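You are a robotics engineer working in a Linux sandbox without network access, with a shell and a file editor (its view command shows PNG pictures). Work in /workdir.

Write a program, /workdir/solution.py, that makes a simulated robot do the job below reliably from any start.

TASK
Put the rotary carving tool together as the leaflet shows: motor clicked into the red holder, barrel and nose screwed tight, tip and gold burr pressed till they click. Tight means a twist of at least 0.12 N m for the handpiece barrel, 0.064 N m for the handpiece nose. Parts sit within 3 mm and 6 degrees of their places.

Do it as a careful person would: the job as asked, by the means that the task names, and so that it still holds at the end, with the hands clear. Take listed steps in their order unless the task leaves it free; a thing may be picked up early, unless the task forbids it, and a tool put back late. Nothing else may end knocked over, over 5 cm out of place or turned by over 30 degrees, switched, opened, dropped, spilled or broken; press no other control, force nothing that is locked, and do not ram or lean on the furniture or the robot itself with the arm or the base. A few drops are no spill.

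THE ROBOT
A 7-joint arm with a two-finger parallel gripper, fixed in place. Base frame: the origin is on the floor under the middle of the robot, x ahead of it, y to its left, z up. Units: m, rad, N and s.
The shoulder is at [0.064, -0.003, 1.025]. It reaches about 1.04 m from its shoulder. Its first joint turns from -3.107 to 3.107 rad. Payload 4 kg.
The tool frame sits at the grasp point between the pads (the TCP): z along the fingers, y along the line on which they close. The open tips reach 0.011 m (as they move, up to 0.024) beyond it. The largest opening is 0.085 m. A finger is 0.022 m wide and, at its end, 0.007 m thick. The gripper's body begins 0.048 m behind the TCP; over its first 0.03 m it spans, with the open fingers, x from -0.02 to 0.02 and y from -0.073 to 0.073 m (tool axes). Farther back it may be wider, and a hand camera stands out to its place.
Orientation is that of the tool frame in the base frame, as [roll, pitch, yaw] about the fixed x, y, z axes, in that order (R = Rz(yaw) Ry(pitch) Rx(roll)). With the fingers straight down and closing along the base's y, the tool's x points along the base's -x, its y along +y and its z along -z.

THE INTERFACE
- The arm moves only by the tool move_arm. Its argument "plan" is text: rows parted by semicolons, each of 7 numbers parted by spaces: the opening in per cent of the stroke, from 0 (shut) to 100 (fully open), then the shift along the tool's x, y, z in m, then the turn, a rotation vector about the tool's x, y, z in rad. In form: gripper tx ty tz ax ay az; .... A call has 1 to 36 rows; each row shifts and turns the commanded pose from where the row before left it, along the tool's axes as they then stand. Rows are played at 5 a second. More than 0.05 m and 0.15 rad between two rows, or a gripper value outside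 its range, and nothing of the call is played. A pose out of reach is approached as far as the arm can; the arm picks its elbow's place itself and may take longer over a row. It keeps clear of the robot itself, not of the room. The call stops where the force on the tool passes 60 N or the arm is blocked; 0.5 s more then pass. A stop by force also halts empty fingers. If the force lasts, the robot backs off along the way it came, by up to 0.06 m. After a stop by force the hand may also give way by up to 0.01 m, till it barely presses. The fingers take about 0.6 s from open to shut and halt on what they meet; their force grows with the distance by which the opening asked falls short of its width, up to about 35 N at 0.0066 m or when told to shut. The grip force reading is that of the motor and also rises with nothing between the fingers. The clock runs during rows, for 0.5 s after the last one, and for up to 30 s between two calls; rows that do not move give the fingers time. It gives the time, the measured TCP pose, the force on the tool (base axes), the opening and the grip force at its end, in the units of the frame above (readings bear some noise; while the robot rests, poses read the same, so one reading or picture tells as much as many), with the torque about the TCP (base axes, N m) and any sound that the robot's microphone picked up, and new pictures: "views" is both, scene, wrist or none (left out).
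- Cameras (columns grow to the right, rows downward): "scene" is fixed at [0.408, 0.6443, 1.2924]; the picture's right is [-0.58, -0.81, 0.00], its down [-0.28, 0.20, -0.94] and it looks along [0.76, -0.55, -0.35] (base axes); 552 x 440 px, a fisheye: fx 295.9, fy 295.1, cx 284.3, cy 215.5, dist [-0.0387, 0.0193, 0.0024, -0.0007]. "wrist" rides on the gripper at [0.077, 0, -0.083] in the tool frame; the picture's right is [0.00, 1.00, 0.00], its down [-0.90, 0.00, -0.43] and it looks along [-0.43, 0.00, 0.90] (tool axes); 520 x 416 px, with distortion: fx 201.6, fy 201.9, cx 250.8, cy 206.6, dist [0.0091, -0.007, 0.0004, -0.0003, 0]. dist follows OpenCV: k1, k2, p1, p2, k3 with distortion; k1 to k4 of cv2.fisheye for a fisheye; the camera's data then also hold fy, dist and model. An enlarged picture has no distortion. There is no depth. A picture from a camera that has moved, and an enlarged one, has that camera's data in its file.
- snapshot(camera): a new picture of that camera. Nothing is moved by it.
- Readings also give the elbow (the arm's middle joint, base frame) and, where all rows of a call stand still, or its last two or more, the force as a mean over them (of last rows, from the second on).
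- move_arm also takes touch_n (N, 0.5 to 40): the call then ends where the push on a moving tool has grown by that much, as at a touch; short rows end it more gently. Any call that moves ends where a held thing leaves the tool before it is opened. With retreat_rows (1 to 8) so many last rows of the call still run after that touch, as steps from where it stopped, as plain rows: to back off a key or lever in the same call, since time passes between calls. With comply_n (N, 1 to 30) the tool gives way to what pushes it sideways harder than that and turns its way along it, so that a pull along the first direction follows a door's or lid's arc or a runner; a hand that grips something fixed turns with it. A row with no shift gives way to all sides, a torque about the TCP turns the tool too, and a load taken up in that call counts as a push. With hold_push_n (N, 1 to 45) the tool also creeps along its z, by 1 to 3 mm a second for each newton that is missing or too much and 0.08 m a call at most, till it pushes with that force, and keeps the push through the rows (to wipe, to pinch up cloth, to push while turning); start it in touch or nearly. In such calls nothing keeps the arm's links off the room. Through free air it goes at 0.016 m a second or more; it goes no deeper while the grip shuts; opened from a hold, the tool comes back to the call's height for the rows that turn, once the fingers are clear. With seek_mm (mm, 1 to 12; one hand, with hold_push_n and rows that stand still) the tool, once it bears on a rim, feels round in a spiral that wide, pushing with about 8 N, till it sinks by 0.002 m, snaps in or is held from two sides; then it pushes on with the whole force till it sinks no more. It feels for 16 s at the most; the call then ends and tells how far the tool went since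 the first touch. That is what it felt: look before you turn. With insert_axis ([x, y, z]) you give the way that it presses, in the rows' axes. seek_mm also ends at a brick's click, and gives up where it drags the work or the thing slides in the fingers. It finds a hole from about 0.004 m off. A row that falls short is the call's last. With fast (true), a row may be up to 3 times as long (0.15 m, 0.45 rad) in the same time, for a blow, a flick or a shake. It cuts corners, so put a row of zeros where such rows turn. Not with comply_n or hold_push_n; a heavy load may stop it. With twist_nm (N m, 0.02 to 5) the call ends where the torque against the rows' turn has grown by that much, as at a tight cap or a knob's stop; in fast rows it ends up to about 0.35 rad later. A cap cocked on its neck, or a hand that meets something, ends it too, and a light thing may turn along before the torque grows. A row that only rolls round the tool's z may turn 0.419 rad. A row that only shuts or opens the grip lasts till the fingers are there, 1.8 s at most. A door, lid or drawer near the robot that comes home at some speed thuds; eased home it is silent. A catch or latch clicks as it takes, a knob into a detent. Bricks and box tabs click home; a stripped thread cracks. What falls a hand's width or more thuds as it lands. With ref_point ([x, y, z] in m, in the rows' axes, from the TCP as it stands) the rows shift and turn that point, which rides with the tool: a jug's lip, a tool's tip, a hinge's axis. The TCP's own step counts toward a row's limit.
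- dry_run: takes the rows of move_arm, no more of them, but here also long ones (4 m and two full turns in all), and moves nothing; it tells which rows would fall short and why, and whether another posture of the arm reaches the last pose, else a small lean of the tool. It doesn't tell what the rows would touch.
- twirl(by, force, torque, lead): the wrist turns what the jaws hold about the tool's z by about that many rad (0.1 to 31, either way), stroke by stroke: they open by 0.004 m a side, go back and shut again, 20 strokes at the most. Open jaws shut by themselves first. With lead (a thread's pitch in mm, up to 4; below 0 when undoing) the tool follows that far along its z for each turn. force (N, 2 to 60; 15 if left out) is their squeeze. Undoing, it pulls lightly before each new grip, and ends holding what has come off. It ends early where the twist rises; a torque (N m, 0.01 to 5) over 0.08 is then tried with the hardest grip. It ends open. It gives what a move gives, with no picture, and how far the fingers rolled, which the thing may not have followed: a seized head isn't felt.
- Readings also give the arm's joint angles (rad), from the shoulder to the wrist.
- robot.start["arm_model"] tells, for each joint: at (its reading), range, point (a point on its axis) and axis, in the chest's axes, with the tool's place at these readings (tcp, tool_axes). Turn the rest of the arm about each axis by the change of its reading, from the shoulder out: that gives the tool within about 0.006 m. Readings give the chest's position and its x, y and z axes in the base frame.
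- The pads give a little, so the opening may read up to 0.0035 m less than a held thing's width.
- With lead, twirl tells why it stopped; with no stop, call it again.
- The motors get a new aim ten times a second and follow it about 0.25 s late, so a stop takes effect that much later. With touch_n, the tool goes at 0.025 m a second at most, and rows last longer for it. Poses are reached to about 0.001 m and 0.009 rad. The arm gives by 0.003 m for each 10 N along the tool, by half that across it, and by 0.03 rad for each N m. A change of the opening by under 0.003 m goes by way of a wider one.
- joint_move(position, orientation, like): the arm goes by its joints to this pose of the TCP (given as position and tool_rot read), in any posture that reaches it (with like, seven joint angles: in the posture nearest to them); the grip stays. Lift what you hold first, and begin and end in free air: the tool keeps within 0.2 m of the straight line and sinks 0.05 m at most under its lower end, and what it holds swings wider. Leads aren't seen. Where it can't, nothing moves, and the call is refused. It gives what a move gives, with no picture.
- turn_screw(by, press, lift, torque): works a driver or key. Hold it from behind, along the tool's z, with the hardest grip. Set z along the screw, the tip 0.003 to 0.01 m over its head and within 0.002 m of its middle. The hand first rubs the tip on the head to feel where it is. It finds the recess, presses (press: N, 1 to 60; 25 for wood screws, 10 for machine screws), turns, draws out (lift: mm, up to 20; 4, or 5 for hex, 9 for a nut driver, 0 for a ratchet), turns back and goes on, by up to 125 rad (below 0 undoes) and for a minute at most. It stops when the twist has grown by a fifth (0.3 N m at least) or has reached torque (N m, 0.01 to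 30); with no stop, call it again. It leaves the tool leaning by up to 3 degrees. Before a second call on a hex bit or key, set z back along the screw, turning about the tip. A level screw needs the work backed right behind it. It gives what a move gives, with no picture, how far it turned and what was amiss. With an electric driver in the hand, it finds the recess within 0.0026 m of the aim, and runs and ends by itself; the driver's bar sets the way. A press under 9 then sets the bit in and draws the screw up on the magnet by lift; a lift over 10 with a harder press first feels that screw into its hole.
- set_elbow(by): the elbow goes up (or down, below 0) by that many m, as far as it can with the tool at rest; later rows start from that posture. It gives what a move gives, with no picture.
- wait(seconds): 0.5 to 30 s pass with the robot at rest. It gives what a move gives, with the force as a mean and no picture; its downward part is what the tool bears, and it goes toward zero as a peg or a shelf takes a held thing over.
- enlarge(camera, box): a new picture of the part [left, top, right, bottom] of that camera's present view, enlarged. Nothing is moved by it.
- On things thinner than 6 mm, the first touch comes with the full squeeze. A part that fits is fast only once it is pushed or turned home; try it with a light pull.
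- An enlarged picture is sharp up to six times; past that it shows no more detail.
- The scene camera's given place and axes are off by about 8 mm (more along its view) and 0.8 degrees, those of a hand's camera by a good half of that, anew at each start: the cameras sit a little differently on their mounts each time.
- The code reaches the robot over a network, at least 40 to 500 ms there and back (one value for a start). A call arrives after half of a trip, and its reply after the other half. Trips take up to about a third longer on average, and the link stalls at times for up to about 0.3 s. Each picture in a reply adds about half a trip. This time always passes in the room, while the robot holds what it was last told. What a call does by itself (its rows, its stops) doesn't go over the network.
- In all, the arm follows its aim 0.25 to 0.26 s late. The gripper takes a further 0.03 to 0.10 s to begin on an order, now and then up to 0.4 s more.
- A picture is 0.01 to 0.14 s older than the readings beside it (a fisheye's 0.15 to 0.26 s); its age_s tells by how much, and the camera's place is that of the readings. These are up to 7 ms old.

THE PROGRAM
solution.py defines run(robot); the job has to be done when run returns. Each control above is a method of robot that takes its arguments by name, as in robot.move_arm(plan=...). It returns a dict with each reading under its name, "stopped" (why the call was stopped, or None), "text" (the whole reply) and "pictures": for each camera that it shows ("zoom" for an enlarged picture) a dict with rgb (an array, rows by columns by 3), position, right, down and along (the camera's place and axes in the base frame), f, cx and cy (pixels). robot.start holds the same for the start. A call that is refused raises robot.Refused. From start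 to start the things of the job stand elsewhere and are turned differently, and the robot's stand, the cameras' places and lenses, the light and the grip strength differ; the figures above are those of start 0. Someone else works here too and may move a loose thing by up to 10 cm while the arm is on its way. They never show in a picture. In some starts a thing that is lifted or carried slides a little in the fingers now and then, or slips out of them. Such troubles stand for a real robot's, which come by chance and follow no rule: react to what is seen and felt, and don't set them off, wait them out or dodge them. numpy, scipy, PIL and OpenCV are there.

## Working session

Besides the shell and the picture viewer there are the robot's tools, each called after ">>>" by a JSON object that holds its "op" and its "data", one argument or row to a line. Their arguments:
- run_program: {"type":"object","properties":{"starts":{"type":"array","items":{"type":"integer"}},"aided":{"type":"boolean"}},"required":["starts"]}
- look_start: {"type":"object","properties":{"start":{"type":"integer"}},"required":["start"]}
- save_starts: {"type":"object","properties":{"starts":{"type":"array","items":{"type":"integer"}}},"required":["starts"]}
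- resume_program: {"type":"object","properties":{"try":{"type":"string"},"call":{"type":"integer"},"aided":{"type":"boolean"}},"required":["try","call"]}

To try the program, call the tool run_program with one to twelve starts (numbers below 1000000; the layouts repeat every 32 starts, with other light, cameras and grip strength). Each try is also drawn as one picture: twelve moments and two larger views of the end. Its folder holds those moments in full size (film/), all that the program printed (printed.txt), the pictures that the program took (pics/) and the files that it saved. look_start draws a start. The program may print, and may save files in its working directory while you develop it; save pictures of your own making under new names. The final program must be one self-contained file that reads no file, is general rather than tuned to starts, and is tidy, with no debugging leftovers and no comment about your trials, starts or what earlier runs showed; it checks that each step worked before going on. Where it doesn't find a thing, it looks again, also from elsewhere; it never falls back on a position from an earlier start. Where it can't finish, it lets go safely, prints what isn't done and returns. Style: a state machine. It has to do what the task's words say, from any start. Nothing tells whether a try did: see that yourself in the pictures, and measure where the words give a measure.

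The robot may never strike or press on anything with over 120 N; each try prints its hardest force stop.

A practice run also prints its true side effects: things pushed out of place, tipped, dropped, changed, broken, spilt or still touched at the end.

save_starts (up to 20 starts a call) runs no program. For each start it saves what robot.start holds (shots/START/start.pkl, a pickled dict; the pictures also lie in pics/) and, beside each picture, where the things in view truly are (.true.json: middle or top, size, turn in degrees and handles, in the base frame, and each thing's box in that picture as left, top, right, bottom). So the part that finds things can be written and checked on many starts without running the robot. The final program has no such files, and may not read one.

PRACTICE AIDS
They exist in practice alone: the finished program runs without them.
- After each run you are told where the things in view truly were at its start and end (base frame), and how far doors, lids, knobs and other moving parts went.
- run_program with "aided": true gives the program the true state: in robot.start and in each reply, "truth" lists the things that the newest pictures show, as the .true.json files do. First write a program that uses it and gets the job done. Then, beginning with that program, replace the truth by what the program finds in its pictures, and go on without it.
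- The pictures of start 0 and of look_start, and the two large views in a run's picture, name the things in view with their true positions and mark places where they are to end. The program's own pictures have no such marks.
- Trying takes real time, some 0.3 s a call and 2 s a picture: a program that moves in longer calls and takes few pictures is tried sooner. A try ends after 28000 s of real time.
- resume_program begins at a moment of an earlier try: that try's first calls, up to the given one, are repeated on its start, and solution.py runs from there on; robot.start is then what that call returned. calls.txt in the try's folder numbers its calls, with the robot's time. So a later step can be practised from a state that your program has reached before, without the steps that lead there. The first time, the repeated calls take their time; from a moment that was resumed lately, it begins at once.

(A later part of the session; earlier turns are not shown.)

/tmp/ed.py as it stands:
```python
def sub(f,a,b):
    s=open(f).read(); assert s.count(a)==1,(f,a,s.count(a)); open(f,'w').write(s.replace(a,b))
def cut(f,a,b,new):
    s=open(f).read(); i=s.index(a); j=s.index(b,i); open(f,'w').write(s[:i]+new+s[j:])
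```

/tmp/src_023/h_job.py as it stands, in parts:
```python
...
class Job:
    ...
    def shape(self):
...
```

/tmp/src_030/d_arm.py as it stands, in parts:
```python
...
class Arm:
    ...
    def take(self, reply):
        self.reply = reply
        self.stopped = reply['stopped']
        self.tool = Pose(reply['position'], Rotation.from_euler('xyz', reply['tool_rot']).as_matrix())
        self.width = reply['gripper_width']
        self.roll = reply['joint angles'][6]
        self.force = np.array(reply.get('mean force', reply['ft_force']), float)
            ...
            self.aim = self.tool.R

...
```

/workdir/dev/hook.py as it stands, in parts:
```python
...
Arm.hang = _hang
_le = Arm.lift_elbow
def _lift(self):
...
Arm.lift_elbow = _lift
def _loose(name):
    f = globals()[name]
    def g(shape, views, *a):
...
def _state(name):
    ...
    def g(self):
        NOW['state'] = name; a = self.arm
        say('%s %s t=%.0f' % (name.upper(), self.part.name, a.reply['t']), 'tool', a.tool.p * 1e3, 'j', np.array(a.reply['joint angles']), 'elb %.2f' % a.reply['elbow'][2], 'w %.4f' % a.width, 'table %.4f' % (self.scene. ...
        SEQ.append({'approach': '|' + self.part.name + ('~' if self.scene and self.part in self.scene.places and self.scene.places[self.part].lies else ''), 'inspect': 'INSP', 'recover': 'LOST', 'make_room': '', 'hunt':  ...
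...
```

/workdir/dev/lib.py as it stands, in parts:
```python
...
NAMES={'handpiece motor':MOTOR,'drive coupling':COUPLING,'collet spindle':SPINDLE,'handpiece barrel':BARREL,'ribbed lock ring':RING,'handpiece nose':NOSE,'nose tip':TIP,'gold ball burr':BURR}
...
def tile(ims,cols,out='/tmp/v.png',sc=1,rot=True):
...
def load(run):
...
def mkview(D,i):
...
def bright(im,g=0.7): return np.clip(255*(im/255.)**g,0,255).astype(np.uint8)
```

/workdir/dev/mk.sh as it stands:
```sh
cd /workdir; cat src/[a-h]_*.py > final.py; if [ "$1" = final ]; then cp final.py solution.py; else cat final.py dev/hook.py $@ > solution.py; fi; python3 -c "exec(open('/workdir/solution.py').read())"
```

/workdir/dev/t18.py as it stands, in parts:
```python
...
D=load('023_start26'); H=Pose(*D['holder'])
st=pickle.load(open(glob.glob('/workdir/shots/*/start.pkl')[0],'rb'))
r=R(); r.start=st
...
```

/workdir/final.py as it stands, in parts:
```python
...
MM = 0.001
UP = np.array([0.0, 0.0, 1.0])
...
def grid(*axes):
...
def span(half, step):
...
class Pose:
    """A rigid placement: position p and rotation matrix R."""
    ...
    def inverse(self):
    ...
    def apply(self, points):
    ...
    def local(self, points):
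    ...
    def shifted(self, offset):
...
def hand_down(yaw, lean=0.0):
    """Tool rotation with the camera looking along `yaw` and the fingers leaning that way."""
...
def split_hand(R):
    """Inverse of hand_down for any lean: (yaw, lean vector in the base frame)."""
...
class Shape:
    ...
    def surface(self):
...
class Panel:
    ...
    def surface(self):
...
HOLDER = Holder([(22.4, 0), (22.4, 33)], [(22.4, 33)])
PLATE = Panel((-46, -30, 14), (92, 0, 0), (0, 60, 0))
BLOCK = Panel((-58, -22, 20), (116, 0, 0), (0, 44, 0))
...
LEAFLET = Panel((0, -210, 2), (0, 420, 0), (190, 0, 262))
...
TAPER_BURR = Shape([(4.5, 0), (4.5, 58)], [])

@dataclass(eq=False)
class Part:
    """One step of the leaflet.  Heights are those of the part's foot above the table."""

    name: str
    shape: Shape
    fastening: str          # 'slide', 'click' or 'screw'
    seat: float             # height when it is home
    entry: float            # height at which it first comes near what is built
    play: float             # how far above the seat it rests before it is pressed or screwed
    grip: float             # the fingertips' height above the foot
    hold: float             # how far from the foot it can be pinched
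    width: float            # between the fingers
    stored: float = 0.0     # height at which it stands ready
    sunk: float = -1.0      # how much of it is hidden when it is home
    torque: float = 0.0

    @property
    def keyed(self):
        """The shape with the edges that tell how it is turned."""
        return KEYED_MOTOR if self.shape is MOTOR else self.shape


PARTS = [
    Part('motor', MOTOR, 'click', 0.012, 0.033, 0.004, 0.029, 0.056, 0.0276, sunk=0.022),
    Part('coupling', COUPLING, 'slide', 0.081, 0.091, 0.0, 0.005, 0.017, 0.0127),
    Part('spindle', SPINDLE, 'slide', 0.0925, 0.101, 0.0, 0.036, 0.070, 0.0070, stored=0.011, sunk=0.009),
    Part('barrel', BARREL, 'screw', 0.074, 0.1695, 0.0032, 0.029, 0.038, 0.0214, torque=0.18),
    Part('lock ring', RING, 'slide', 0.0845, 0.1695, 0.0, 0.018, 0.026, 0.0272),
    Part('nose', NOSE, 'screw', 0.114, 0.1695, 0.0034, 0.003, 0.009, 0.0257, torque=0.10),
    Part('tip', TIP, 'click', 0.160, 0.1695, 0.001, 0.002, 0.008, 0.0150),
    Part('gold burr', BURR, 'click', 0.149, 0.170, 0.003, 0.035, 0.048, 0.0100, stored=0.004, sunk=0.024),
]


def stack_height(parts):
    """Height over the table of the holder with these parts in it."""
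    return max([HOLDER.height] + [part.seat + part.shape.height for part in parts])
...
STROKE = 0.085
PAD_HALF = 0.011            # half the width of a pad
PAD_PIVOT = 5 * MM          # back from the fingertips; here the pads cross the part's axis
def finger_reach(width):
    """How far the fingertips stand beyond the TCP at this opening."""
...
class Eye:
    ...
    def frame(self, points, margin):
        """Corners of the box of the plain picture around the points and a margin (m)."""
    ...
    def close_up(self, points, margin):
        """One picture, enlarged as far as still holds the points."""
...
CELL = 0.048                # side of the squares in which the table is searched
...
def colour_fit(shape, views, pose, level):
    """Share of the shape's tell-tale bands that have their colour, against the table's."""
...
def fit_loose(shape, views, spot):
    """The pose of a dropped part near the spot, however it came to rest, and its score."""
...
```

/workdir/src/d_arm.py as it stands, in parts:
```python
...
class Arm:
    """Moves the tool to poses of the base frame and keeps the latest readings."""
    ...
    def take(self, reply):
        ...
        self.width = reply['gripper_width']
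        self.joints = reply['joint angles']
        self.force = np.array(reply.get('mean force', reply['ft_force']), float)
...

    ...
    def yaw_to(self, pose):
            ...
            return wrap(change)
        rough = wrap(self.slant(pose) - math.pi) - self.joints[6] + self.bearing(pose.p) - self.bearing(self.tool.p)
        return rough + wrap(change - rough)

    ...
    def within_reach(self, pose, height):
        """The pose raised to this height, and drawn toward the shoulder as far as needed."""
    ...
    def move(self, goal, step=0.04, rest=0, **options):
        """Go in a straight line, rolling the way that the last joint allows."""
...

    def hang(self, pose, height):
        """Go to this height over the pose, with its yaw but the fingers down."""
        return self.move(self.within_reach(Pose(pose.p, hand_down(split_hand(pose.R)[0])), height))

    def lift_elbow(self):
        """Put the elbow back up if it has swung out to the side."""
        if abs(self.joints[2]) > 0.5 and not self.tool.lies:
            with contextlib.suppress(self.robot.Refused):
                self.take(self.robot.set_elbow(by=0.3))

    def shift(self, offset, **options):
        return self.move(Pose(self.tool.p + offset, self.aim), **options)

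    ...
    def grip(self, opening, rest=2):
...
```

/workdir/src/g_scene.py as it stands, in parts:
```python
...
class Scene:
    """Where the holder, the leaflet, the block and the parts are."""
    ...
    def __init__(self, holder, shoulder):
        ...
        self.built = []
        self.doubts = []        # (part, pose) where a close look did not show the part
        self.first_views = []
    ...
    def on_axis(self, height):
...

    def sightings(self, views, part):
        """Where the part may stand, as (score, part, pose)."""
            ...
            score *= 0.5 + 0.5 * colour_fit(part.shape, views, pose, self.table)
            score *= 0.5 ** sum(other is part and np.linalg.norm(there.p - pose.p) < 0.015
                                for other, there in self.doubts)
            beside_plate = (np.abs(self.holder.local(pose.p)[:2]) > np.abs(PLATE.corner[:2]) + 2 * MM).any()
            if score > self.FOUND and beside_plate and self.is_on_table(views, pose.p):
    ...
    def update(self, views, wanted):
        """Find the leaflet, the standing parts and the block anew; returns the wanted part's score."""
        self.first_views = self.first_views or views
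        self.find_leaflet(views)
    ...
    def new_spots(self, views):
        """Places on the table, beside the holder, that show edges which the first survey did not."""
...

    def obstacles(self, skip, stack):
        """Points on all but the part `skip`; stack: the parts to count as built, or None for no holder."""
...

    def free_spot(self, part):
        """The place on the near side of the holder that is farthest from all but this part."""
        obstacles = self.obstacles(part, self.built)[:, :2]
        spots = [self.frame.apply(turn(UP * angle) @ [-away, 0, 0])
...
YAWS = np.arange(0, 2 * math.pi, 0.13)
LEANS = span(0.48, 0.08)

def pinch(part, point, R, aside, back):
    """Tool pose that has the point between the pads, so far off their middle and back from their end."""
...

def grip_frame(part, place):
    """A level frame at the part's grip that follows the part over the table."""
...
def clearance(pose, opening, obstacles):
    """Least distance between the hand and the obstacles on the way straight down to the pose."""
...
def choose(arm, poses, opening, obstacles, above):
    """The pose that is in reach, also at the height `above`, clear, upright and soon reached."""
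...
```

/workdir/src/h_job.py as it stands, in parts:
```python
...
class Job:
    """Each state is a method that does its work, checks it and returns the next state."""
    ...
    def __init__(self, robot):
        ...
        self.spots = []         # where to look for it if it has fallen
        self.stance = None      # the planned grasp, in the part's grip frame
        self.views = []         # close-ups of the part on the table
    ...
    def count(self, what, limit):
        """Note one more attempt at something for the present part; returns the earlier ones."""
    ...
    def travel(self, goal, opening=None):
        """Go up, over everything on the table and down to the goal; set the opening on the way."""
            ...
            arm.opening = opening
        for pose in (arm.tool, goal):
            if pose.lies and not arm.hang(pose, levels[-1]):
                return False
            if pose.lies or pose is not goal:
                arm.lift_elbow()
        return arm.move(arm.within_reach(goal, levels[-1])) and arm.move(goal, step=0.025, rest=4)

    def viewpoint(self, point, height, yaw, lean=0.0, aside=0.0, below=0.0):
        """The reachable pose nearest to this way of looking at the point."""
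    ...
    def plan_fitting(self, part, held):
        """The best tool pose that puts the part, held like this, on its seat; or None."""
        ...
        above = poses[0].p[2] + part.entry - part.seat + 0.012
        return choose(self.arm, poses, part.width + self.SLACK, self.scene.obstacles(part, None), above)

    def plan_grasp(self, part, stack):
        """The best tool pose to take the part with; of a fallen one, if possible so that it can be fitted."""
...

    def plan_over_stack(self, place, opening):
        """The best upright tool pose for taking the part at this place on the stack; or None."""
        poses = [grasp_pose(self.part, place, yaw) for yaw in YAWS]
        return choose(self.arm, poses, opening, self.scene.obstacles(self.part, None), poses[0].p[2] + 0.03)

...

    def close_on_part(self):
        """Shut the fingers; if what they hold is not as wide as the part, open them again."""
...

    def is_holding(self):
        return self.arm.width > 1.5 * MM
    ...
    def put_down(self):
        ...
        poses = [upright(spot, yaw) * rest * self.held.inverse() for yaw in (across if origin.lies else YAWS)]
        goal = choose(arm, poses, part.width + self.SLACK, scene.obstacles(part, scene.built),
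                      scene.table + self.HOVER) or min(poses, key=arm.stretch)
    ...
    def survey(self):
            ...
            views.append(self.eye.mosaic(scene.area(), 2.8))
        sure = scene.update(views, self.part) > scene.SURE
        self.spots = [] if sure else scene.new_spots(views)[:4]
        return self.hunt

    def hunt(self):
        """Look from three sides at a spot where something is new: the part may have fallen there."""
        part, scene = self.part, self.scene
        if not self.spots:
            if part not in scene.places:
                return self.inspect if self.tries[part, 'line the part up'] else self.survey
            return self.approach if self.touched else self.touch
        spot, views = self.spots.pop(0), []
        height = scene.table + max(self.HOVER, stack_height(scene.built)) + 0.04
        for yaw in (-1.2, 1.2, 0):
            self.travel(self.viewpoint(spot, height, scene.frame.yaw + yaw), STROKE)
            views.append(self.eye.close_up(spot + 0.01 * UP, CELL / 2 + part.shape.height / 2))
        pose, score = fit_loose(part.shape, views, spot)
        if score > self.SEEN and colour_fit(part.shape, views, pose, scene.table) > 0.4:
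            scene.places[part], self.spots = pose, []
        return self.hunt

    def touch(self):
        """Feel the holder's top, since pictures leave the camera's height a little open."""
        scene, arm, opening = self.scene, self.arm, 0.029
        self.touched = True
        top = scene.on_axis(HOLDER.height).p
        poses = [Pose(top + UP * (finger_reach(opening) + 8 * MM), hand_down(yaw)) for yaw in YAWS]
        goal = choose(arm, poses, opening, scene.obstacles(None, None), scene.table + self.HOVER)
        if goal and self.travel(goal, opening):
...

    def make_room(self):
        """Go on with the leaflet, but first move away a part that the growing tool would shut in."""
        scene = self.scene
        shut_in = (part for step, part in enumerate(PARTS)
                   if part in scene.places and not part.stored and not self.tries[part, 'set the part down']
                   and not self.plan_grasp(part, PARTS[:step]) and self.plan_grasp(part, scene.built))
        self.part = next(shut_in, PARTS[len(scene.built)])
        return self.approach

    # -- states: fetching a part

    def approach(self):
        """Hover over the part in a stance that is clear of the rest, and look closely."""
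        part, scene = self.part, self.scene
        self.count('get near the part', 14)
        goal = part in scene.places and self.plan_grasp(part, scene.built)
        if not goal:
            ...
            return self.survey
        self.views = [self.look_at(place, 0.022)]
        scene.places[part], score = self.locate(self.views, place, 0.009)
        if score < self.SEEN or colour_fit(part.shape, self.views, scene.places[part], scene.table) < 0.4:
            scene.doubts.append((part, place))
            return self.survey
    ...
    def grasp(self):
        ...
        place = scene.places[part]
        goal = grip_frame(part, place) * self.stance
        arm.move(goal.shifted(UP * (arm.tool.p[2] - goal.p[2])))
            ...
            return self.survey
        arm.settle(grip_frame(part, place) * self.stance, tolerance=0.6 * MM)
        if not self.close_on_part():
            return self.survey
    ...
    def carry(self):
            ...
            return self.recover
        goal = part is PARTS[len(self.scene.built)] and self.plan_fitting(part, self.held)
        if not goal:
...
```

>>> {"op": "run_program", "data": {
  "starts": [1,2,9,10,12,13,14,15],
  "aided": true
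}}

```text
start 1: the program ran to its end; ended at 1976 s after 425 calls; force stops 0; side effects: hp motor on the floor; picture: runs/033_start1/film.png
truly, at the start (base frame, m): drive coupling middle [0.543, -0.144, 0.75], turned 156.0 degrees; collet spindle middle [0.736, -0.046, 0.789], turned -113.0 degrees; ribbed lock ring middle [0.6, -0.11, 0.755], turned -43.0 degrees; handpiece motor middle [0.462, -0.207, 0.779], turned -156.0 degrees; handpiece barrel middle [0.696, 0.131, 0.764], turned 115.0 degrees; handpiece nose middle [0.653, 0.187, 0.765], turned -5.0 degrees; nose tip middle [0.568, 0.034, 0.745], turned 0.0 degrees; gold ball burr middle [0.704, -0.12, 0.77], turned -113.0 degrees
truly, at the end (base frame, m): drive coupling middle [0.543, -0.144, 0.75], turned 156.0 degrees; collet spindle middle [0.736, -0.046, 0.789], turned -113.0 degrees; ribbed lock ring middle [0.6, -0.11, 0.755], turned -43.0 degrees; handpiece motor middle [0.436, -0.162, 0.014], turned -166.0 degrees; handpiece barrel middle [0.696, 0.131, 0.764], turned 115.0 degrees; handpiece nose middle [0.653, 0.187, 0.765], turned -5.0 degrees; nose tip middle [0.568, 0.034, 0.745], turned 0.0 degrees; gold ball burr middle [0.704, -0.12, 0.77], turned -113.0 degrees; blue taper burr middle [0.72, -0.083, 0.771], turned -113.0 degrees; burr block middle [0.72, -0.083, 0.75], turned -113.0 degrees; carving tool leaflet middle [0.927, -0.036, 0.873], turned -87.0 degrees
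Stopped: could not find the part (motor). Not done: motor, coupling, spindle, barrel, lock ring, nose, tip, gold burr
|motor gra DROP LOST sur HUNT HUNT HUNT HUNT sur HUNT HUNT HUNT HUNT sur sur HUNT HUNT HUNT HUNT sur HUNT HUNT HUNT HUNT sur sur HUNT HUNT HUNT HUNT sur cpu 790

start 2: the program ran to its end; ended at 1189 s after 334 calls; force stops 0; side effects: none; picture: runs/033_start2/film.png
truly, at the start (base frame, m): drive coupling middle [0.603, 0.026, 0.75], turned 62.0 degrees; collet spindle middle [0.724, -0.132, 0.789], turned -66.0 degrees; ribbed lock ring middle [0.666, 0.015, 0.755], turned 79.0 degrees; handpiece motor middle [0.516, -0.175, 0.779], turned 11.0 degrees; handpiece barrel middle [0.672, 0.104, 0.764], turned -62.0 degrees; handpiece nose middle [0.549, -0.013, 0.765], turned 8.0 degrees; nose tip middle [0.44, -0.041, 0.745], turned 163.0 degrees; gold ball burr middle [0.757, -0.206, 0.77], turned -66.0 degrees; blue taper burr middle [0.741, -0.169, 0.771], turned -66.0 degrees; burr block middle [0.741, -0.169, 0.75], turned -66.0 degrees
truly, at the end (base frame, m): drive coupling middle [0.621, 0.018, 0.746], turned -8.0 degrees; collet spindle middle [0.724, -0.132, 0.789], turned -66.0 degrees; ribbed lock ring middle [0.666, 0.015, 0.755], turned 79.0 degrees; handpiece motor middle [0.63, -0.07, 0.792], turned -31.0 degrees; handpiece barrel middle [0.672, 0.104, 0.764], turned -62.0 degrees; handpiece nose middle [0.549, -0.013, 0.765], turned 8.0 degrees; nose tip middle [0.44, -0.041, 0.745], turned 163.0 degrees; gold ball burr middle [0.757, -0.206, 0.77], turned -66.0 degrees; blue taper burr middle [0.741, -0.169, 0.771], turned -66.0 degrees; burr block middle [0.741, -0.169, 0.75], turned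 -66.0 degrees; carving tool leaflet middle [0.945, -0.065, 0.873], turned -95.0 degrees
Stopped: could not find the part (coupling). Not done: coupling, spindle, barrel, lock ring, nose, tip, gold burr
|motor * pre. |coupling gra DROP LOST sur HUNT |coupling~ sur HUNT |coupling~ sur HUNT |coupling~ sur HUNT |coupling~ sur HUNT |coupling~ sur HUNT |coupling~ sur HUNT |coupling~ sur HUNT |coupling~ sur cpu 362

start 9: the simulator could not run this start; take another

start 10: the program ran to its end; ended at 1588 s after 427 calls; force stops 0; side effects: none; picture: runs/033_start10/film.png
truly, at the start (base frame, m): drive coupling middle [0.662, -0.154, 0.75], turned -84.0 degrees; collet spindle middle [0.791, -0.122, 0.789], turned -90.0 degrees; ribbed lock ring middle [0.526, -0.162, 0.755], turned 105.0 degrees; handpiece motor middle [0.59, -0.099, 0.779], turned -27.0 degrees; handpiece barrel middle [0.58, 0.11, 0.764], turned -28.0 degrees; handpiece nose middle [0.513, 0.093, 0.765], turned -169.0 degrees; nose tip middle [0.701, 0.067, 0.745], turned -55.0 degrees; gold ball burr middle [0.791, -0.202, 0.77], turned -90.0 degrees
truly, at the end (base frame, m): 
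Stopped: could not find the part (spindle). Not done: spindle, barrel, lock ring, nose, tip, gold burr
|motor * pre. |coupling gra DROP LOST sur HUNT |coupling~ * rel INSP ver |spindle gra DROP LOST sur HUNT |spindle~ sur HUNT |spindle~ sur HUNT |spindle~ sur HUNT |spindle~ sur HUNT |spindle~ sur HUNT |spindle~ sur HUNT |spindle~ sur HUNT |spindle~ sur cpu 508

start 12: the program ran to its end; ended at 1046 s after 271 calls; force stops 0; side effects: none; picture: runs/033_start12/film.png
truly, at the start (base frame, m): collet spindle middle [0.616, -0.105, 0.789], turned -57.0 degrees; ribbed lock ring middle [0.438, 0.001, 0.755], turned 36.0 degrees; handpiece motor middle [0.523, 0.059, 0.779], turned -68.0 degrees; handpiece barrel middle [0.422, 0.15, 0.764], turned -1.0 degrees; handpiece nose middle [0.593, 0.083, 0.765], turned 62.0 degrees; nose tip middle [0.439, -0.136, 0.745], turned -91.0 degrees; gold ball burr middle [0.66, -0.173, 0.77], turned -57.0 degrees; blue taper burr middle [0.638, -0.139, 0.771], turned -57.0 degrees; burr block middle [0.638, -0.139, 0.75], turned -57.0 degrees; blue plug middle [0.736, -0.36, 0.747], turned -90.0 degrees; black plug middle [0.65, -0.49, 0.747], turned -90.0 degrees
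truly, at the end (base frame, m): drive coupling middle [0.732, -0.008, 0.75], turned -143.0 degrees; collet spindle middle [0.616, -0.105, 0.789], turned -57.0 degrees; ribbed lock ring middle [0.438, 0.001, 0.755], turned 36.0 degrees; handpiece motor middle [0.614, 0.051, 0.754], turned -91.0 degrees; handpiece barrel middle [0.422, 0.15, 0.764], turned -1.0 degrees; handpiece nose middle [0.593, 0.084, 0.765], turned 63.0 degrees; nose tip middle [0.439, -0.136, 0.745], turned -91.0 degrees; gold ball burr middle [0.66, -0.173, 0.77], turned -57.0 degrees; blue taper burr middle [0.638, -0.139, 0.771], turned -57.0 degrees; burr block middle [0.638, -0.139, 0.75], turned -57.0 degrees; carving tool leaflet middle [0.866, -0.025, 0.873], turned -91.0 degrees
Stopped: could not find the part (motor). Not done: motor, coupling, spindle, barrel, lock ring, nose, tip, gold burr
|motor gra DROP LOST sur HUNT |motor~ sur HUNT |motor~ sur HUNT |motor~ sur HUNT |motor~ sur HUNT |motor~ sur HUNT |motor~ sur HUNT |motor~ sur cpu 452

start 13: the program ran to its end; ended at 1053 s after 273 calls; force stops 0; side effects: none; picture: runs/033_start13/film.png
truly, at the start (base frame, m): drive coupling middle [0.628, 0.146, 0.75], turned -129.0 degrees; collet spindle middle [0.677, -0.104, 0.789], turned -69.0 degrees; ribbed lock ring middle [0.473, -0.013, 0.755], turned -1.0 degrees; handpiece motor middle [0.549, -0.222, 0.779], turned -149.0 degrees; handpiece barrel middle [0.717, -0.01, 0.764], turned -21.0 degrees; handpiece nose middle [0.553, 0.179, 0.765], turned -105.0 degrees; nose tip middle [0.486, -0.09, 0.745], turned 25.0 degrees; gold ball burr middle [0.706, -0.178, 0.77], turned -69.0 degrees
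truly, at the end (base frame, m): drive coupling middle [0.628, 0.146, 0.75], turned -129.0 degrees; collet spindle middle [0.678, -0.105, 0.789], turned -69.0 degrees; ribbed lock ring middle [0.473, -0.013, 0.755], turned -1.0 degrees; handpiece motor middle [0.666, -0.054, 0.754], turned -68.0 degrees; handpiece barrel middle [0.717, -0.01, 0.764], turned -21.0 degrees; handpiece nose middle [0.553, 0.179, 0.765], turned -105.0 degrees; nose tip middle [0.486, -0.09, 0.745], turned 25.0 degrees; gold ball burr middle [0.706, -0.181, 0.77], turned -68.0 degrees; blue taper burr middle [0.692, -0.143, 0.771], turned -70.0 degrees; burr block middle [0.692, -0.143, 0.75], turned -69.0 degrees; carving tool leaflet middle [0.897, -0.036, 0.873], turned -88.0 degrees
Stopped: could not find the part (motor). Not done: motor, coupling, spindle, barrel, lock ring, nose, tip, gold burr
|motor gra car LOST sur HUNT |motor~ sur HUNT |motor~ sur HUNT |motor~ sur HUNT |motor~ sur HUNT |motor~ sur HUNT |motor~ sur HUNT |motor~ sur cpu 464

start 14: the simulator could not run this start; take another

start 15: the simulator could not run this start; take another
```

```bash
cd /workdir && ls runs | grep 033; ls runs/033_start9 runs/033_start14 2>&1 | head; for r in 2 10 12 13; do grep -A40 '^RECOVER' runs/033_start$r/log.txt | grep -v 'seen \|leaflet\|MAKE_ROOM\|update\|fit_standing' | tail -n +3 | cut -c1-200 | head -9; echo; done; grep -h 'elbow' runs/033_start*/log.txt | head -12; grep -B3 '^RECOVER' runs/033_start13/log.txt | cut -c1-250; cat > dev/hunt.py <<'E'
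exec(open('/workdir/dev/lib.py').read())
ims=[]
for run in sys.argv[1:]:
    D=load(run); ids=[i for i,e in enumerate(D['log']) if e['state']=='hunt'][-3:]
    ims+=[bright(mkview(D,i).rgb) for i in ids[::2]]
tile(ims,4,sc=.7)
E
python3 dev/hunt.py 033_start2 033_start10 033_start12 033_start13
```

```text
033_start1
033_start10
033_start12
033_start13
033_start14
033_start15
033_start2
033_start9
runs/033_start14:
log.txt
pics
printed.txt
solution.py

runs/033_start9:
log.txt
pics
printed.txt
      elbow [ 0.18  0.58  0.68  1.16 -0.47  1.42 -2.29] -> [ 0.12  0.56  0.56  1.16 -0.4   1.4  -2.33] [-0.1  0.2  0.4] dt 10.6 
HUNT coupling t=220 tool [ 621.   -63.6 1050.5] j [-0.37  0.58 -0.55  1.14  0.38  1.37  2.5 ] elb 1.38 w 0.0852 table 0.7404
      elbow [-0.37  0.58 -0.55  1.14  0.38  1.37  2.5 ] -> [-0.28  0.55 -0.36  1.15  0.26  1.35  2.58] [ 0.  -0.5 -0.5] dt 39.5 
      elbow [ 0.35  0.75  0.76  1.37 -0.53  1.22 -1.49] -> [ 0.07  0.67  0.23  1.36 -0.16  1.13 -1.77] [ 0.1 -0.5  0. ] dt 4.1 
      fit_fallen 23 score 0.56 col 0.89 tilt 90 z 6.4 err [0.03 0.4  0.76] 90 cpu 2
      fit_fallen 23 score 0.56 col 1.00 tilt 88 z 5.5 err [0.15 0.35 0.23] 90 cpu 6
HUNT coupling t=292 tool [575.5  31.2 908.9] j [-0.46  0.82 -0.98  1.45  0.7   1.24  2.24] elb 1.32 w 0.0852 table 0.7404
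APPROACH coupling t=292 tool [575.5  31.2 908.9] j [-0.46  0.82 -0.98  1.45  0.7   1.24  2.24] elb 1.32 w 0.0852 table 0.7404
SURVEY coupling t=292 tool [575.5  31.2 908.9] j [-0.46  0.82 -0.98  1.45  0.7   1.24  2.24] elb 1.32 w 0.0852 table 0.7404

      elbow [ 0.21  0.8   1.01  0.89 -0.79  1.62 -2.23] -> [-0.08  0.69  0.23  0.87 -0.24  1.48 -2.48] [-0.5 -0.3  0.1] dt 14.0 
HUNT coupling t=245 tool [ 671.2  -71.8 1050.1] j [-0.39  0.77 -0.77  0.89  0.6   1.52  2.46] elb 1.33 w 0.0848 table 0.7401
      elbow [-0.39  0.77 -0.77  0.89  0.6   1.52  2.46] -> [-0.15  0.67 -0.14  0.91  0.14  1.44  2.68] [-0.1  0.5  0.3] dt 42.3 
      elbow [ 0.02  0.96  0.83  0.96 -0.66  1.45 -1.3 ] -> [-0.11  0.89  0.48  0.96 -0.38  1.36 -1.44] [0.2 0.  0.2] dt 4.4 
      fit_fallen 23 score 0.62 col 1.00 tilt 90 z 6.4 err [-0.36  0.32  0.48] 90 cpu 1
      fit_fallen 23 score 0.62 col 1.00 tilt 90 z 6.4 err [-0.34  0.33  0.44] 90 cpu 5
HUNT coupling t=316 tool [ 628.8 -152.2  908.2] j [ 0.07  0.84  0.72  1.17 -0.54  1.31 -2.43] elb 1.30 w 0.0848 table 0.7401
APPROACH coupling t=316 tool [ 628.8 -152.2  908.2] j [ 0.07  0.84  0.72  1.17 -0.54  1.31 -2.43] elb 1.30 w 0.0848 table 0.7401
      elbow [ 0.07  0.84  0.72  1.17 -0.54  1.31 -2.43] -> [-0.04  0.8   0.48  1.17 -0.36  1.26 -2.54] [ 0.1 -0.1  0.2] dt 12.5 

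HUNT motor t=145 tool [ 581.5  -22.3 1051. ] j [ 0.43  0.58  1.    1.29 -0.63  1.5  -1.71] elb 1.37 w 0.0852 table 0.7400
      elbow [ 0.43  0.58  1.    1.29 -0.63  1.5  -1.71] -> [ 0.13  0.47  0.41  1.28 -0.33  1.38 -1.94] [-0.2  0.1 -0.3] dt 3.7 
      fit_fallen 17 score 0.51 col 0.56 tilt 90 z 13.6 err [ 0.17 -0.17 -0.22] 90 cpu 3
      fit_fallen 17 score 0.51 col 0.56 tilt 91 z 14.1 err [ 0.13 -0.17 -0.3 ] 90 cpu 19
HUNT motor t=183 tool [603.5  56.3 907.9] j [-0.29  0.8  -0.76  1.32  0.55  1.23  2.44] elb 1.32 w 0.0852 table 0.7400
APPROACH motor t=183 tool [603.5  56.3 907.9] j [-0.29  0.8  -0.76  1.32  0.55  1.23  2.44] elb 1.32 w 0.0852 table 0.7400
SURVEY motor t=183 tool [603.5  56.3 907.9] j [-0.29  0.8  -0.76  1.32  0.55  1.23  2.44] elb 1.32 w 0.0852 table 0.7400
      elbow [-0.25  0.69 -0.8   1.02  0.47  1.59  2.53] -> [ 0.02  0.59 -0.16  1.04  0.09  1.52  2.78] [-0.2 -0.5  0.1] dt 3.1 
HUNT motor t=242 tool [ 577.3  -19.6 1050.8] j [0.15 0.51 0.18 1.17 0.06 1.47 1.55] elb 1.39 w 0.0852 table 0.7400

HUNT motor t=153 tool [ 575.1  -21.  1052. ] j [ 0.39  0.53  0.89  1.3  -0.55  1.46 -1.77] elb 1.38 w 0.0848 table 0.7403
      elbow [ 0.39  0.53  0.89  1.3  -0.55  1.46 -1.77] -> [ 0.19  0.46  0.51  1.29 -0.36  1.39 -1.92] [ 0.1 -0.3  0.1] dt 4.4 
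      fit_fallen 17 score 0.52 col 1.00 tilt 90 z 13.6 err [-0.5   0.38  0.08] 90 cpu 4
      fit_fallen 17 score 0.53 col 1.00 tilt 92 z 16.0 err [-0.51  0.4   0.87] 90 cpu 21
HUNT motor t=187 tool [653.7 -47.5 907.9] j [ 0.22  0.85  0.66  1.13 -0.49  1.31 -2.46] elb 1.30 w 0.0848 table 0.7403
APPROACH motor t=187 tool [653.7 -47.5 907.9] j [ 0.22  0.85  0.66  1.13 -0.49  1.31 -2.46] elb 1.30 w 0.0848 table 0.7403
SURVEY motor t=187 tool [653.7 -47.5 907.9] j [ 0.22  0.85  0.66  1.13 -0.49  1.31 -2.46] elb 1.30 w 0.0848 table 0.7403
      elbow [ 0.16  0.77  0.68  0.79 -0.46  1.7  -2.54] -> [ 0.12  0.76  0.55  0.78 -0.37  1.68 -2.58] [ 0.1  0.  -0.6] dt 2.4 
      elbow [-0.38  0.48 -0.63  1.33  0.37  1.31  2.48] -> [-0.28  0.45 -0.46  1.33  0.28  1.28  2.55] [0.1 0.3 0. ] dt 12.2 

      elbow [ 0.48  0.75  1.32  1.19 -0.73  1.68 -1.85] -> [ 0.21  0.55  0.6   1.17 -0.3   1.5  -2.15] [ 0.4 -0.3 -0.2] dt 2.5 
      elbow [ 0.25  0.56  0.62  1.17 -0.42  1.4  -2.4 ] -> [ 0.15  0.54  0.44  1.16 -0.31  1.37 -2.48] [-0.1 -0.1  0.1] dt 5.2 
      elbow [-0.36  0.61 -0.71  1.15  0.48  1.39  2.45] -> [-0.19  0.54 -0.34  1.16  0.25  1.34  2.6 ] [0.  0.2 0.1] dt 30.7 
      elbow [ 0.21  0.62  0.67  1.09 -0.51  1.5  -1.86] -> [ 0.15  0.6   0.53  1.09 -0.43  1.48 -1.91] [ 0.2 -0.3  0. ] dt 4.8 
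      elbow [ 0.24  1.11 -0.52  0.51  0.46  1.57  2.66] -> [ 0.28  1.09 -0.31  0.52  0.28  1.55  2.71] [-0.3 -0.3  0.4] dt 32.9 
      elbow [ 0.21  1.   -0.52  0.78  0.43  1.44  2.57] -> [ 0.25  0.98 -0.36  0.78  0.3   1.42  2.63] [-0.1  0.1 -0.1] dt 27.6 
      elbow [ 0.55  0.89  0.68  1.05 -0.53  1.36 -1.9 ] -> [ 0.44  0.85  0.41  1.04 -0.32  1.31 -2.02] [0.  0.1 0.2] dt 4.3 
      elbow [ 0.02  0.92 -0.75  1.09  0.59  1.35  2.45] -> [ 0.13  0.84 -0.47  1.1   0.36  1.28  2.58] [-0.1  0.   0.1] dt 33.5 
      elbow [ 0.37  0.95  0.55  0.87 -0.45  1.42 -1.89] -> [ 0.33  0.94  0.44  0.86 -0.35  1.4  -1.93] [0.5 0.  0.3] dt 3.7 
      elbow [ 0.11  0.9  -0.59  0.53  0.47  1.79  2.65] -> [ 0.14  0.88 -0.41  0.53  0.32  1.77  2.69] [-0.5 -0.3  0.5] dt 2.5 
      elbow [ 0.1   0.74  0.76  1.4  -0.52  1.21 -1.23] -> [-0.18  0.66  0.23  1.38 -0.15  1.12 -1.51] [0.2 0.  0.1] dt 4.7 
      elbow [ 0.04  0.61  0.5   1.54 -0.31  1.08 -2.51] -> [-0.06  0.58  0.33  1.54 -0.2   1.05 -2.6 ] [-0.8  0.4 -0.3] dt 32.8 
CARRY motor t=124 tool [ 549.8 -223.   793.1] j [-0.45  0.81 -0.03  1.49  0.03  0.84  2.73] elb 1.31 w 0.0271 table 0.7403
      play 7 {} went [ 28.7 201.8  -0.4] F [ 0.3  0.2 -0.5] w 0.0000 foot [-2.22 -0.29 88.2 ]  
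      play 8 {} went [-0.1 -0.7  0.1] F [-0.5  0.3  0.6] w 0.0000 foot [-2.3  -0.84 88.3 ] stopped in row 1: the held thing left the tool; the commanded pose is now the measured one 
RECOVER motor t=132 tool [578.7 -22.5 893.4] j [-0.07  0.64 -0.04  1.47  0.02  1.04  2.27] elb 1.37 w 0.0000 table 0.7403
```

View /tmp/v.png

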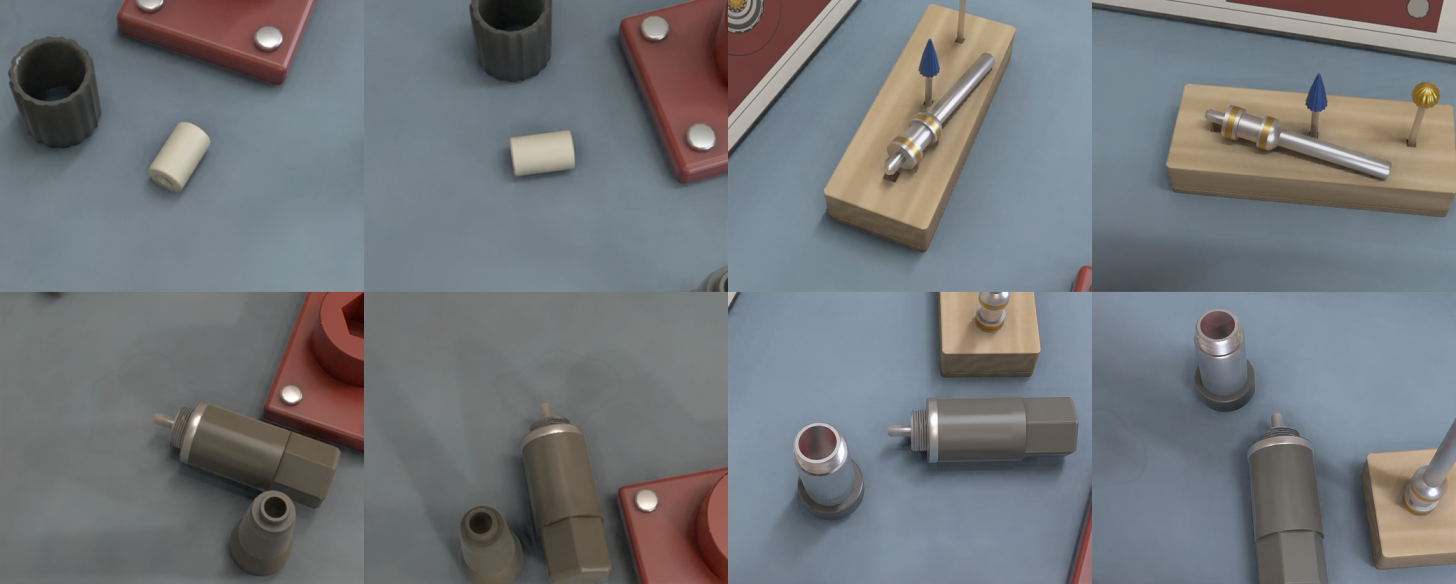

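```bash
cd /workdir && for r in 9 14 15; do echo == $r; cat runs/033_start$r/printed.txt | tail -3; grep -c . runs/033_start$r/log.txt; grep '^[A-Z]' runs/033_start$r/log.txt | cut -c1-30 | tr '\n' ';' | sed 's/t=//g; s/ tool[^;]*;/;/g' | tail -c 500; echo; tail -2 runs/033_start$r/log.txt | cut -c1-200; done; ls -ld --time-style=full-iso runs/03*_start*/log.txt | awk '{print $7,$9}' | cut -c1-8,19- | tr '\n' ' '; free -m
```

```text
== 9
26
FIND_HOLDER motor 0;CALIBRATE motor 2;SURVEY motor 31;HUNT motor 54;TOUCH motor 54;MAKE_ROOM motor 90;APPROACH motor 90;GRASP motor 99;RECOVER motor 121;SURVEY motor 123;
RECOVER motor t=121 tool [671.1 136.8 854.9] j [ 0.09  1.17 -0.35  0.55  0.21  1.67  2.43] elb 1.19 w 0.0398 table 0.7401
SURVEY motor t=123 tool [671.  136.7 854.8] j [ 0.09  1.17 -0.35  0.55  0.21  1.67  2.43] elb 1.19 w 0.0435 table 0.7401
== 14
49
FIND_HOLDER motor 0;CALIBRATE motor 2;SURVEY motor 31;HUNT motor 54;TOUCH motor 54;MAKE_ROOM motor 89;APPROACH motor 89;GRASP motor 97;RECOVER motor 116;SURVEY motor 117;HUNT motor 136;APPROACH motor 136;GRASP motor 167;CARRY motor 179;ALIGN motor 187;
      fit 20 KEYED_MOTOR moved(tool) [-0.08  0.21  0.01] tilt [-0.22  0.09] rel holder [-0.24  0.58 46.11] score 0.56 | true err [-0.5  -0.43 -0.42] tilt 0 dyaw -0.4
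      HELD 20 motor moved [-0.06  0.19 -0.  ] turned [-0.23 -0.03 -0.36] score 0.62 true slide [-0.78 -0.1  -0.19] tilt 0
== 15
44
FIND_HOLDER motor 0;CALIBRATE motor 3;SURVEY motor 31;HUNT motor 54;TOUCH motor 54;MAKE_ROOM motor 90;APPROACH motor 90;GRASP motor 98;CARRY motor 108;ALIGN motor 116;INSERT motor 128;PRESS motor 132;RELEASE motor 135;VERIFY motor 141;APPROACH coupling 141;GRASP coupling 147;
GRASP coupling t=147 tool [729.7  28.4 868.3] j [ 0.04  1.03  0.01  0.73 -0.01  1.37  2.28] elb 1.24 w 0.0283 table 0.7399 stance [ 0.    0.   19.28] lean 0.00
      play 24 {'touch_n': 4} went [  0.3   0.  -96.7] F [-0.23 -0.16 -0.18] w 0.0283  
02:15:33 runs/030_start0/log.txt 02:10:55 runs/030_start1/log.txt 02:13:29 runs/030_start2/log.txt 01:29:06 runs/030_start3/log.txt 02:13:55 runs/030_start4/log.txt 01:22:01 runs/030_start5/log.txt 01:25:16 runs/030_start6/log.txt 01:57:31 runs/030_start7/log.txt 02:42:18 runs/032_start1/log.txt 02:41:55 runs/032_start2/log.txt 02:46:56 runs/032_start3/log.txt 02:48:10 runs/032_start4/log.txt 02:47:20 runs/032_start6/log.txt 02:47:02 runs/032_start8/log.txt 03:39:25 runs/033_start1/log.txt 03:32:20 runs/033_start10/log.txt 03:25:14 runs/033_start12/log.txt 03:26:17 runs/033_start13/log.txt 02:56:09 runs/033_start14/log.txt 02:56:08 runs/033_start15/log.txt 03:26:13 runs/033_start2/log.txt 02:55:31 runs/033_start9/log.txt                total        used        free      shared  buff/cache   available
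Mem:            3987         401        3266          13         563        3586
Swap:              0           0           0
```

```bash
cd /workdir && python3 - <<'E'
exec(open('/tmp/ed.py').read())
cut('src/g_scene.py','def pinch(','def grip_frame(','''@dataclass
class Grasp:
    stance: Pose            # the tool's pose in the part's grip frame
    opening: float
    final: bool             # whether the part can be fitted in this hold


def pinch(part, point, R, aside, back):
    """Tool pose that has the point between the pads, so far off their middle and back from their end."""
    return Pose(point - R @ [aside, 0, finger_reach(part.width) - back], R)


def grasp_pose(part, place, yaw, lean=0.0):
    """Tool pose that holds the standing part at its grip height."""
    aside = float(np.clip(0.025 * lean, -6 * MM, 6 * MM))      # toward the pads' lower corner
    height = part.grip + PAD_PIVOT * math.cos(lean) + (PAD_HALF - abs(aside)) * abs(math.sin(lean))
    return pinch(part, place.apply(UP * height), hand_down(yaw, lean), aside, PAD_PIVOT)


def side_grasps(part, place):
    """Tool poses that pinch a fallen part clear of the ground, each with whether it leaves the foot free."""
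    ground = place.apply(part.shape.surface())[:, 2].min()
    heights = np.arange(2 * MM, part.shape.height - MM, 2 * MM)
    found = []
    for side, lean, aside in grid([0, math.pi], LEANS[::2], span(6 * MM, 6 * MM)):
        R = hand_down(place.heading + side, lean)
        corners = np.outer([-PAD_HALF - aside, PAD_HALF - aside], R[:, 0])
        for height in heights:
            point = place.apply(UP * height)
            back = min((point[2] + corners[:, 2].min() - ground - MM) / math.cos(lean), 9 * MM)
            lowest = height + ((corners + back * R[:, 2]) @ place.axis).min()
            if back > 3 * MM:
                found.append((pinch(part, point, R, aside, back), part.grip <= lowest and height <= part.hold))
    return found


''')
cut('src/g_scene.py','    def obstacles(','    def free_spot(','''    def obstacles(self, stack, *skip):
        """Points on all but the parts to skip; stack: the parts to count as built, or None for no holder."""
        things = [(PLATE, self.holder), (LEAFLET, self.leaflet)]
        things += [(part.shape, pose) for part, pose in self.places.items()
                   if part not in skip and part not in (stack or ())]
        if stack is not None:
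            things += [(HOLDER, self.holder)] + [(part.shape, self.on_axis(part.seat)) for part in stack]
        if self.block:
            things += [(BLOCK, self.block), (TAPER_BURR, self.block)]
        return np.concatenate([pose.apply(shape.surface()) for shape, pose in things])

''')
sub('src/g_scene.py','self.obstacles(part, self.built)','self.obstacles(self.built, part)')
sub('src/g_scene.py','self.first_views = self.first_views or views','self.first_views = self.first_views or [copy.copy(view) for view in views]')
sub('src/g_scene.py','''            score *= 0.5 ** sum(other is part and np.linalg.norm(there.p - pose.p) < 0.015
                                for other, there in self.doubts)
''','''            score *= 0.5 ** self.misses(part, pose.p)
''')
sub('src/g_scene.py','''    def sightings(self, views, part):''','''    def misses(self, part, point):
        """How often a close look has not shown the part at this point."""
        return sum(other is part and np.linalg.norm(there - point) < 0.015 for other, there in self.doubts)

    def sightings(self, views, part):''')
sub('src/g_scene.py','# (part, pose) where a close','# (part, point) where a close')
sub('src/h_job.py','scene.doubts.append((part, place))','scene.doubts.append((part, place.p))')
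sub('src/h_job.py','self.scene.obstacles(part, None), above)','self.scene.obstacles(None, part), above)')
sub('src/h_job.py','self.scene.obstacles(self.part, None)','self.scene.obstacles(None, self.part)')
sub('src/h_job.py','scene.obstacles(part, scene.built),','scene.obstacles(scene.built, part),')
sub('src/h_job.py','scene.obstacles(None, None)','scene.obstacles(None)')
cut('src/h_job.py','    def plan_grasp(','    def plan_over_stack(','''    def plan_grasp(self, part, stack, gone=None):
        """The best way to take the part, if possible so that it can be fitted; or None."""
        scene, place = self.scene, self.scene.places[part]
        if place.lies:
            found = side_grasps(part, place)
            makeshift = sorted((pose for pose, _ in found),
                               key=lambda pose: np.linalg.norm(pose.p - place.apply(part.shape.middle)))
            final = [pose for pose, free in found if free and self.plan_fitting(part, pose.inverse() * place)]
        else:
            makeshift, final = [], [grasp_pose(part, place, yaw, lean) for yaw, lean in grid(YAWS, LEANS)]
        obstacles = scene.obstacles(stack, part, gone)
        for poses, width in ((final, part.width), (makeshift, 2 * part.shape.radius)):
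            for opening in (width + self.SLACK, width + self.SLACK / 2):
                pose = choose(self.arm, poses, opening, obstacles, scene.table + self.HOVER)
                if pose:
                    return Grasp(grip_frame(part, place).inverse() * pose, opening, poses is final)
        return None

''')
cut('src/h_job.py','    def close_on_part(','    def is_holding(','''    def close_on_part(self, anywhere=False):
        """Shut the fingers; if what they hold is not as wide as the part, open them again."""
        arm, part, opening = self.arm, self.part, self.arm.opening
        arm.grip(0.0)
        least, most = (2 * MM, 2 * part.shape.radius) if anywhere else (part.width - 3.8 * MM, part.width)
        if least < arm.width < most + 2 * MM:
            return True
        arm.grip(opening)
        return False

''')
sub('src/h_job.py','''        self.stance = None      # the planned grasp, in the part's grip frame''','''        self.plan = None        # how to grasp it''')
cut('src/h_job.py','        sure = scene.update','    def touch(','''        sure = scene.update(views, self.part) > scene.SURE
        spots = [] if sure else scene.new_spots(views)
        self.spots = [spot for spot in spots if scene.misses(self.part, spot) <= attempt // 3][:3]
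        return self.hunt

    def hunt(self):
        """Look from three sides at a spot where something is new: the part may have fallen there."""
        part, scene = self.part, self.scene
        if not self.spots:
            if part not in scene.places:
                return self.inspect if self.tries[part, 'line the part up'] else self.survey
            return self.make_room if self.touched else self.touch
        spot, views = self.spots.pop(0), []
        height = scene.table + max(self.HOVER, stack_height(scene.built)) + 0.04
        for yaw in (-1.2, 1.2, 0):
            self.travel(self.viewpoint(spot, height, scene.frame.yaw + yaw), STROKE)
            views.append(self.eye.close_up(spot + 0.01 * UP, CELL / 2 + part.shape.height / 2))
        pose, score = fit_loose(part.shape, views, spot)
        if score > self.SEEN and colour_fit(part.shape, views, pose, scene.table) > 0.4:
            scene.places[part], self.spots = pose, []
        else:
            scene.doubts.append((part, spot))
        return self.hunt

''')
cut('src/h_job.py','    def make_room(','    # -- states: fetching','''    def make_room(self):
        """Go on with the leaflet, but first move a part that is in the way or that would get shut in."""
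        scene = self.scene
        self.part = due = PARTS[len(scene.built)]
        blocked = due in scene.places and not self.plan_grasp(due, scene.built)
        for step, part in enumerate(PARTS):
            if part is due or part not in scene.places or part.stored or self.tries[part, 'set the part down']:
                continue
            wanted = self.plan_grasp(due, scene.built, part) if blocked else not self.plan_grasp(part, PARTS[:step])
            if wanted and self.plan_grasp(part, scene.built):
                self.part = part
                break
        return self.approach

''')
cut('src/h_job.py','        goal = part in scene.places and self.plan_grasp','        self.views = [self.look_at','''        self.plan = part in scene.places and self.plan_grasp(part, scene.built)
        if not self.plan:
            self.count('find room for the fingers', 3)
            return self.survey
        place = scene.places[part]
        goal = grip_frame(part, place) * self.plan.stance
        if not self.travel(goal.shifted(UP * (scene.table + self.HOVER - goal.p[2])), self.plan.opening):
            return self.survey
''')
s=open('src/h_job.py').read().replace('* self.stance','* self.plan.stance'); open('src/h_job.py','w').write(s)
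sub('src/h_job.py','''tolerance=0.6 * MM)
        if not self.close_on_part():''','''tolerance=0.6 * MM)
        if not self.close_on_part(anywhere=not self.plan.final):''')
sub('src/h_job.py','goal = part is PARTS[len(self.scene.built)] and self.plan_fitting','goal = part is PARTS[len(self.scene.built)] and self.plan.final and self.plan_fitting')
sub('src/h_job.py','''            if pose.lies or pose is not goal:
                arm.lift_elbow()
''','')
cut('src/h_job.py','        for pose in (arm.tool, goal):','    def viewpoint(','''        return (all(arm.hang(pose, levels[-1]) for pose in (arm.tool, goal) if pose.lies)
                and arm.move(arm.within_reach(goal, levels[-1])) and arm.move(goal, step=0.025, rest=4))

''')
cut('src/d_arm.py','    def hang(','    def shift(','''    def hang(self, pose, height):
        """Go to this height over the pose with its yaw but the fingers down, and put the elbow up."""
        if not self.move(self.within_reach(Pose(pose.p, hand_down(split_hand(pose.R)[0])), height)):
            return False
        with contextlib.suppress(self.robot.Refused):
            self.take(self.robot.set_elbow(by=0.3))
        return True

''')
sub('src/d_arm.py',"self.joints = reply['joint angles']","self.roll = reply['joint angles'][6]")
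sub('src/d_arm.py',"self.joints[6]","self.roll")
cut('dev/hook.py','_le = Arm.lift_elbow','def _loose(','')
sub('dev/hook.py',"self.stance.p * 1e3, 'lean %.2f' % (math.pi - self.stance.tilt)]","self.plan.stance.p * 1e3, 'lean %.2f' % (math.pi - self.plan.stance.tilt), self.plan.opening, self.plan.final]")
E
cat > dev/t22.py <<'E'
exec(open('/workdir/dev/lib.py').read())
class R: pass
st=pickle.load(open(glob.glob('/workdir/shots/*/start.pkl')[0],'rb')); r=R(); r.start=st
job=Job(r); arm=job.arm
for run in sys.argv[1:]:
  D=load(run); ids=[i for i,e in enumerate(D['log']) if e['state']=='survey']; H=[i for i,e in enumerate(D['log']) if e['state']=='hunt'][-3:]
  part=[p for p in PARTS if p.name==D['log'][ids[-1]]['part']][0]; cache='/tmp/sc_%s.pkl'%run
  s=job.scene=Scene(Pose(*D['holder']),arm.shoulder); s.built=PARTS[:PARTS.index(part)]
  if not os.path.exists(cache):
    s.update([mkview(D,i) for i in ids[:2]],part); V=[mkview(D,i) for i in (H or ids[2:4])]
    t=np.array(D['log'][ids[-1]]['truth'][list(NAMES)[PARTS.index(part)]]['centre']); t[2]=s.table
    place,sc=fit_loose(part.shape,V,t); s.places[part]=place
    pickle.dump(({PARTS.index(p):(q.p,q.R) for p,q in s.places.items()},(s.block.p,s.block.R),(s.leaflet.p,s.leaflet.R)),open(cache,'wb'))
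  P,b,l=pickle.load(open(cache,'rb')); s.places={PARTS[k]:Pose(*v) for k,v in P.items()}; s.block=Pose(*b); s.leaflet=Pose(*l)
  t0=time.time(); g=job.plan_grasp(part,s.built); t1=time.time(); job.make_room()
  place=s.places[part]
  print(run,part.name,g and (place.local((grip_frame(part,place)*g.stance).p)[2],round(math.pi-g.stance.tilt,2),g.opening,g.final,clearance(grip_frame(part,place)*g.stance,g.opening,s.obstacles(s.built,part))),'move first:',job.part.name,'%.1f %.1f s'%(t1-t0,time.time()-t1))
E
python3 dev/t22.py 033_start2 033_start10 033_start12 > /tmp/o1 & python3 dev/t22.py 033_start13 030_start0 032_start2; wait; cat /tmp/o1
```

```text
033_start13 motor (np.float64(0.07007293533449095), 0.0, np.float64(0.043800000000000006), False, np.float64(0.006523921972120341)) move first: motor 25.0 28.9 s
030_start0 spindle (np.float64(-0.005087787310356925), 0.0, np.float64(0.0212), False, np.float64(0.00210311400837037)) move first: spindle 7.6 12.3 s
032_start2 spindle (np.float64(0.02798546810872977), 0.0, np.float64(0.0292), False, np.float64(0.007112084913684963)) move first: spindle 17.4 19.8 s
033_start2 coupling (np.float64(0.023999999998411684), 0.0, np.float64(0.0288), False, np.float64(0.00483639495186076)) move first: coupling 3.6 7.7 s
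033_start10 spindle None move first: spindle 1.4 6.8 s
033_start12 motor (np.float64(0.0640730103216477), 0.0, np.float64(0.043800000000000006), False, np.float64(0.017660977708552773)) move first: motor 9.8 13.6 s
```

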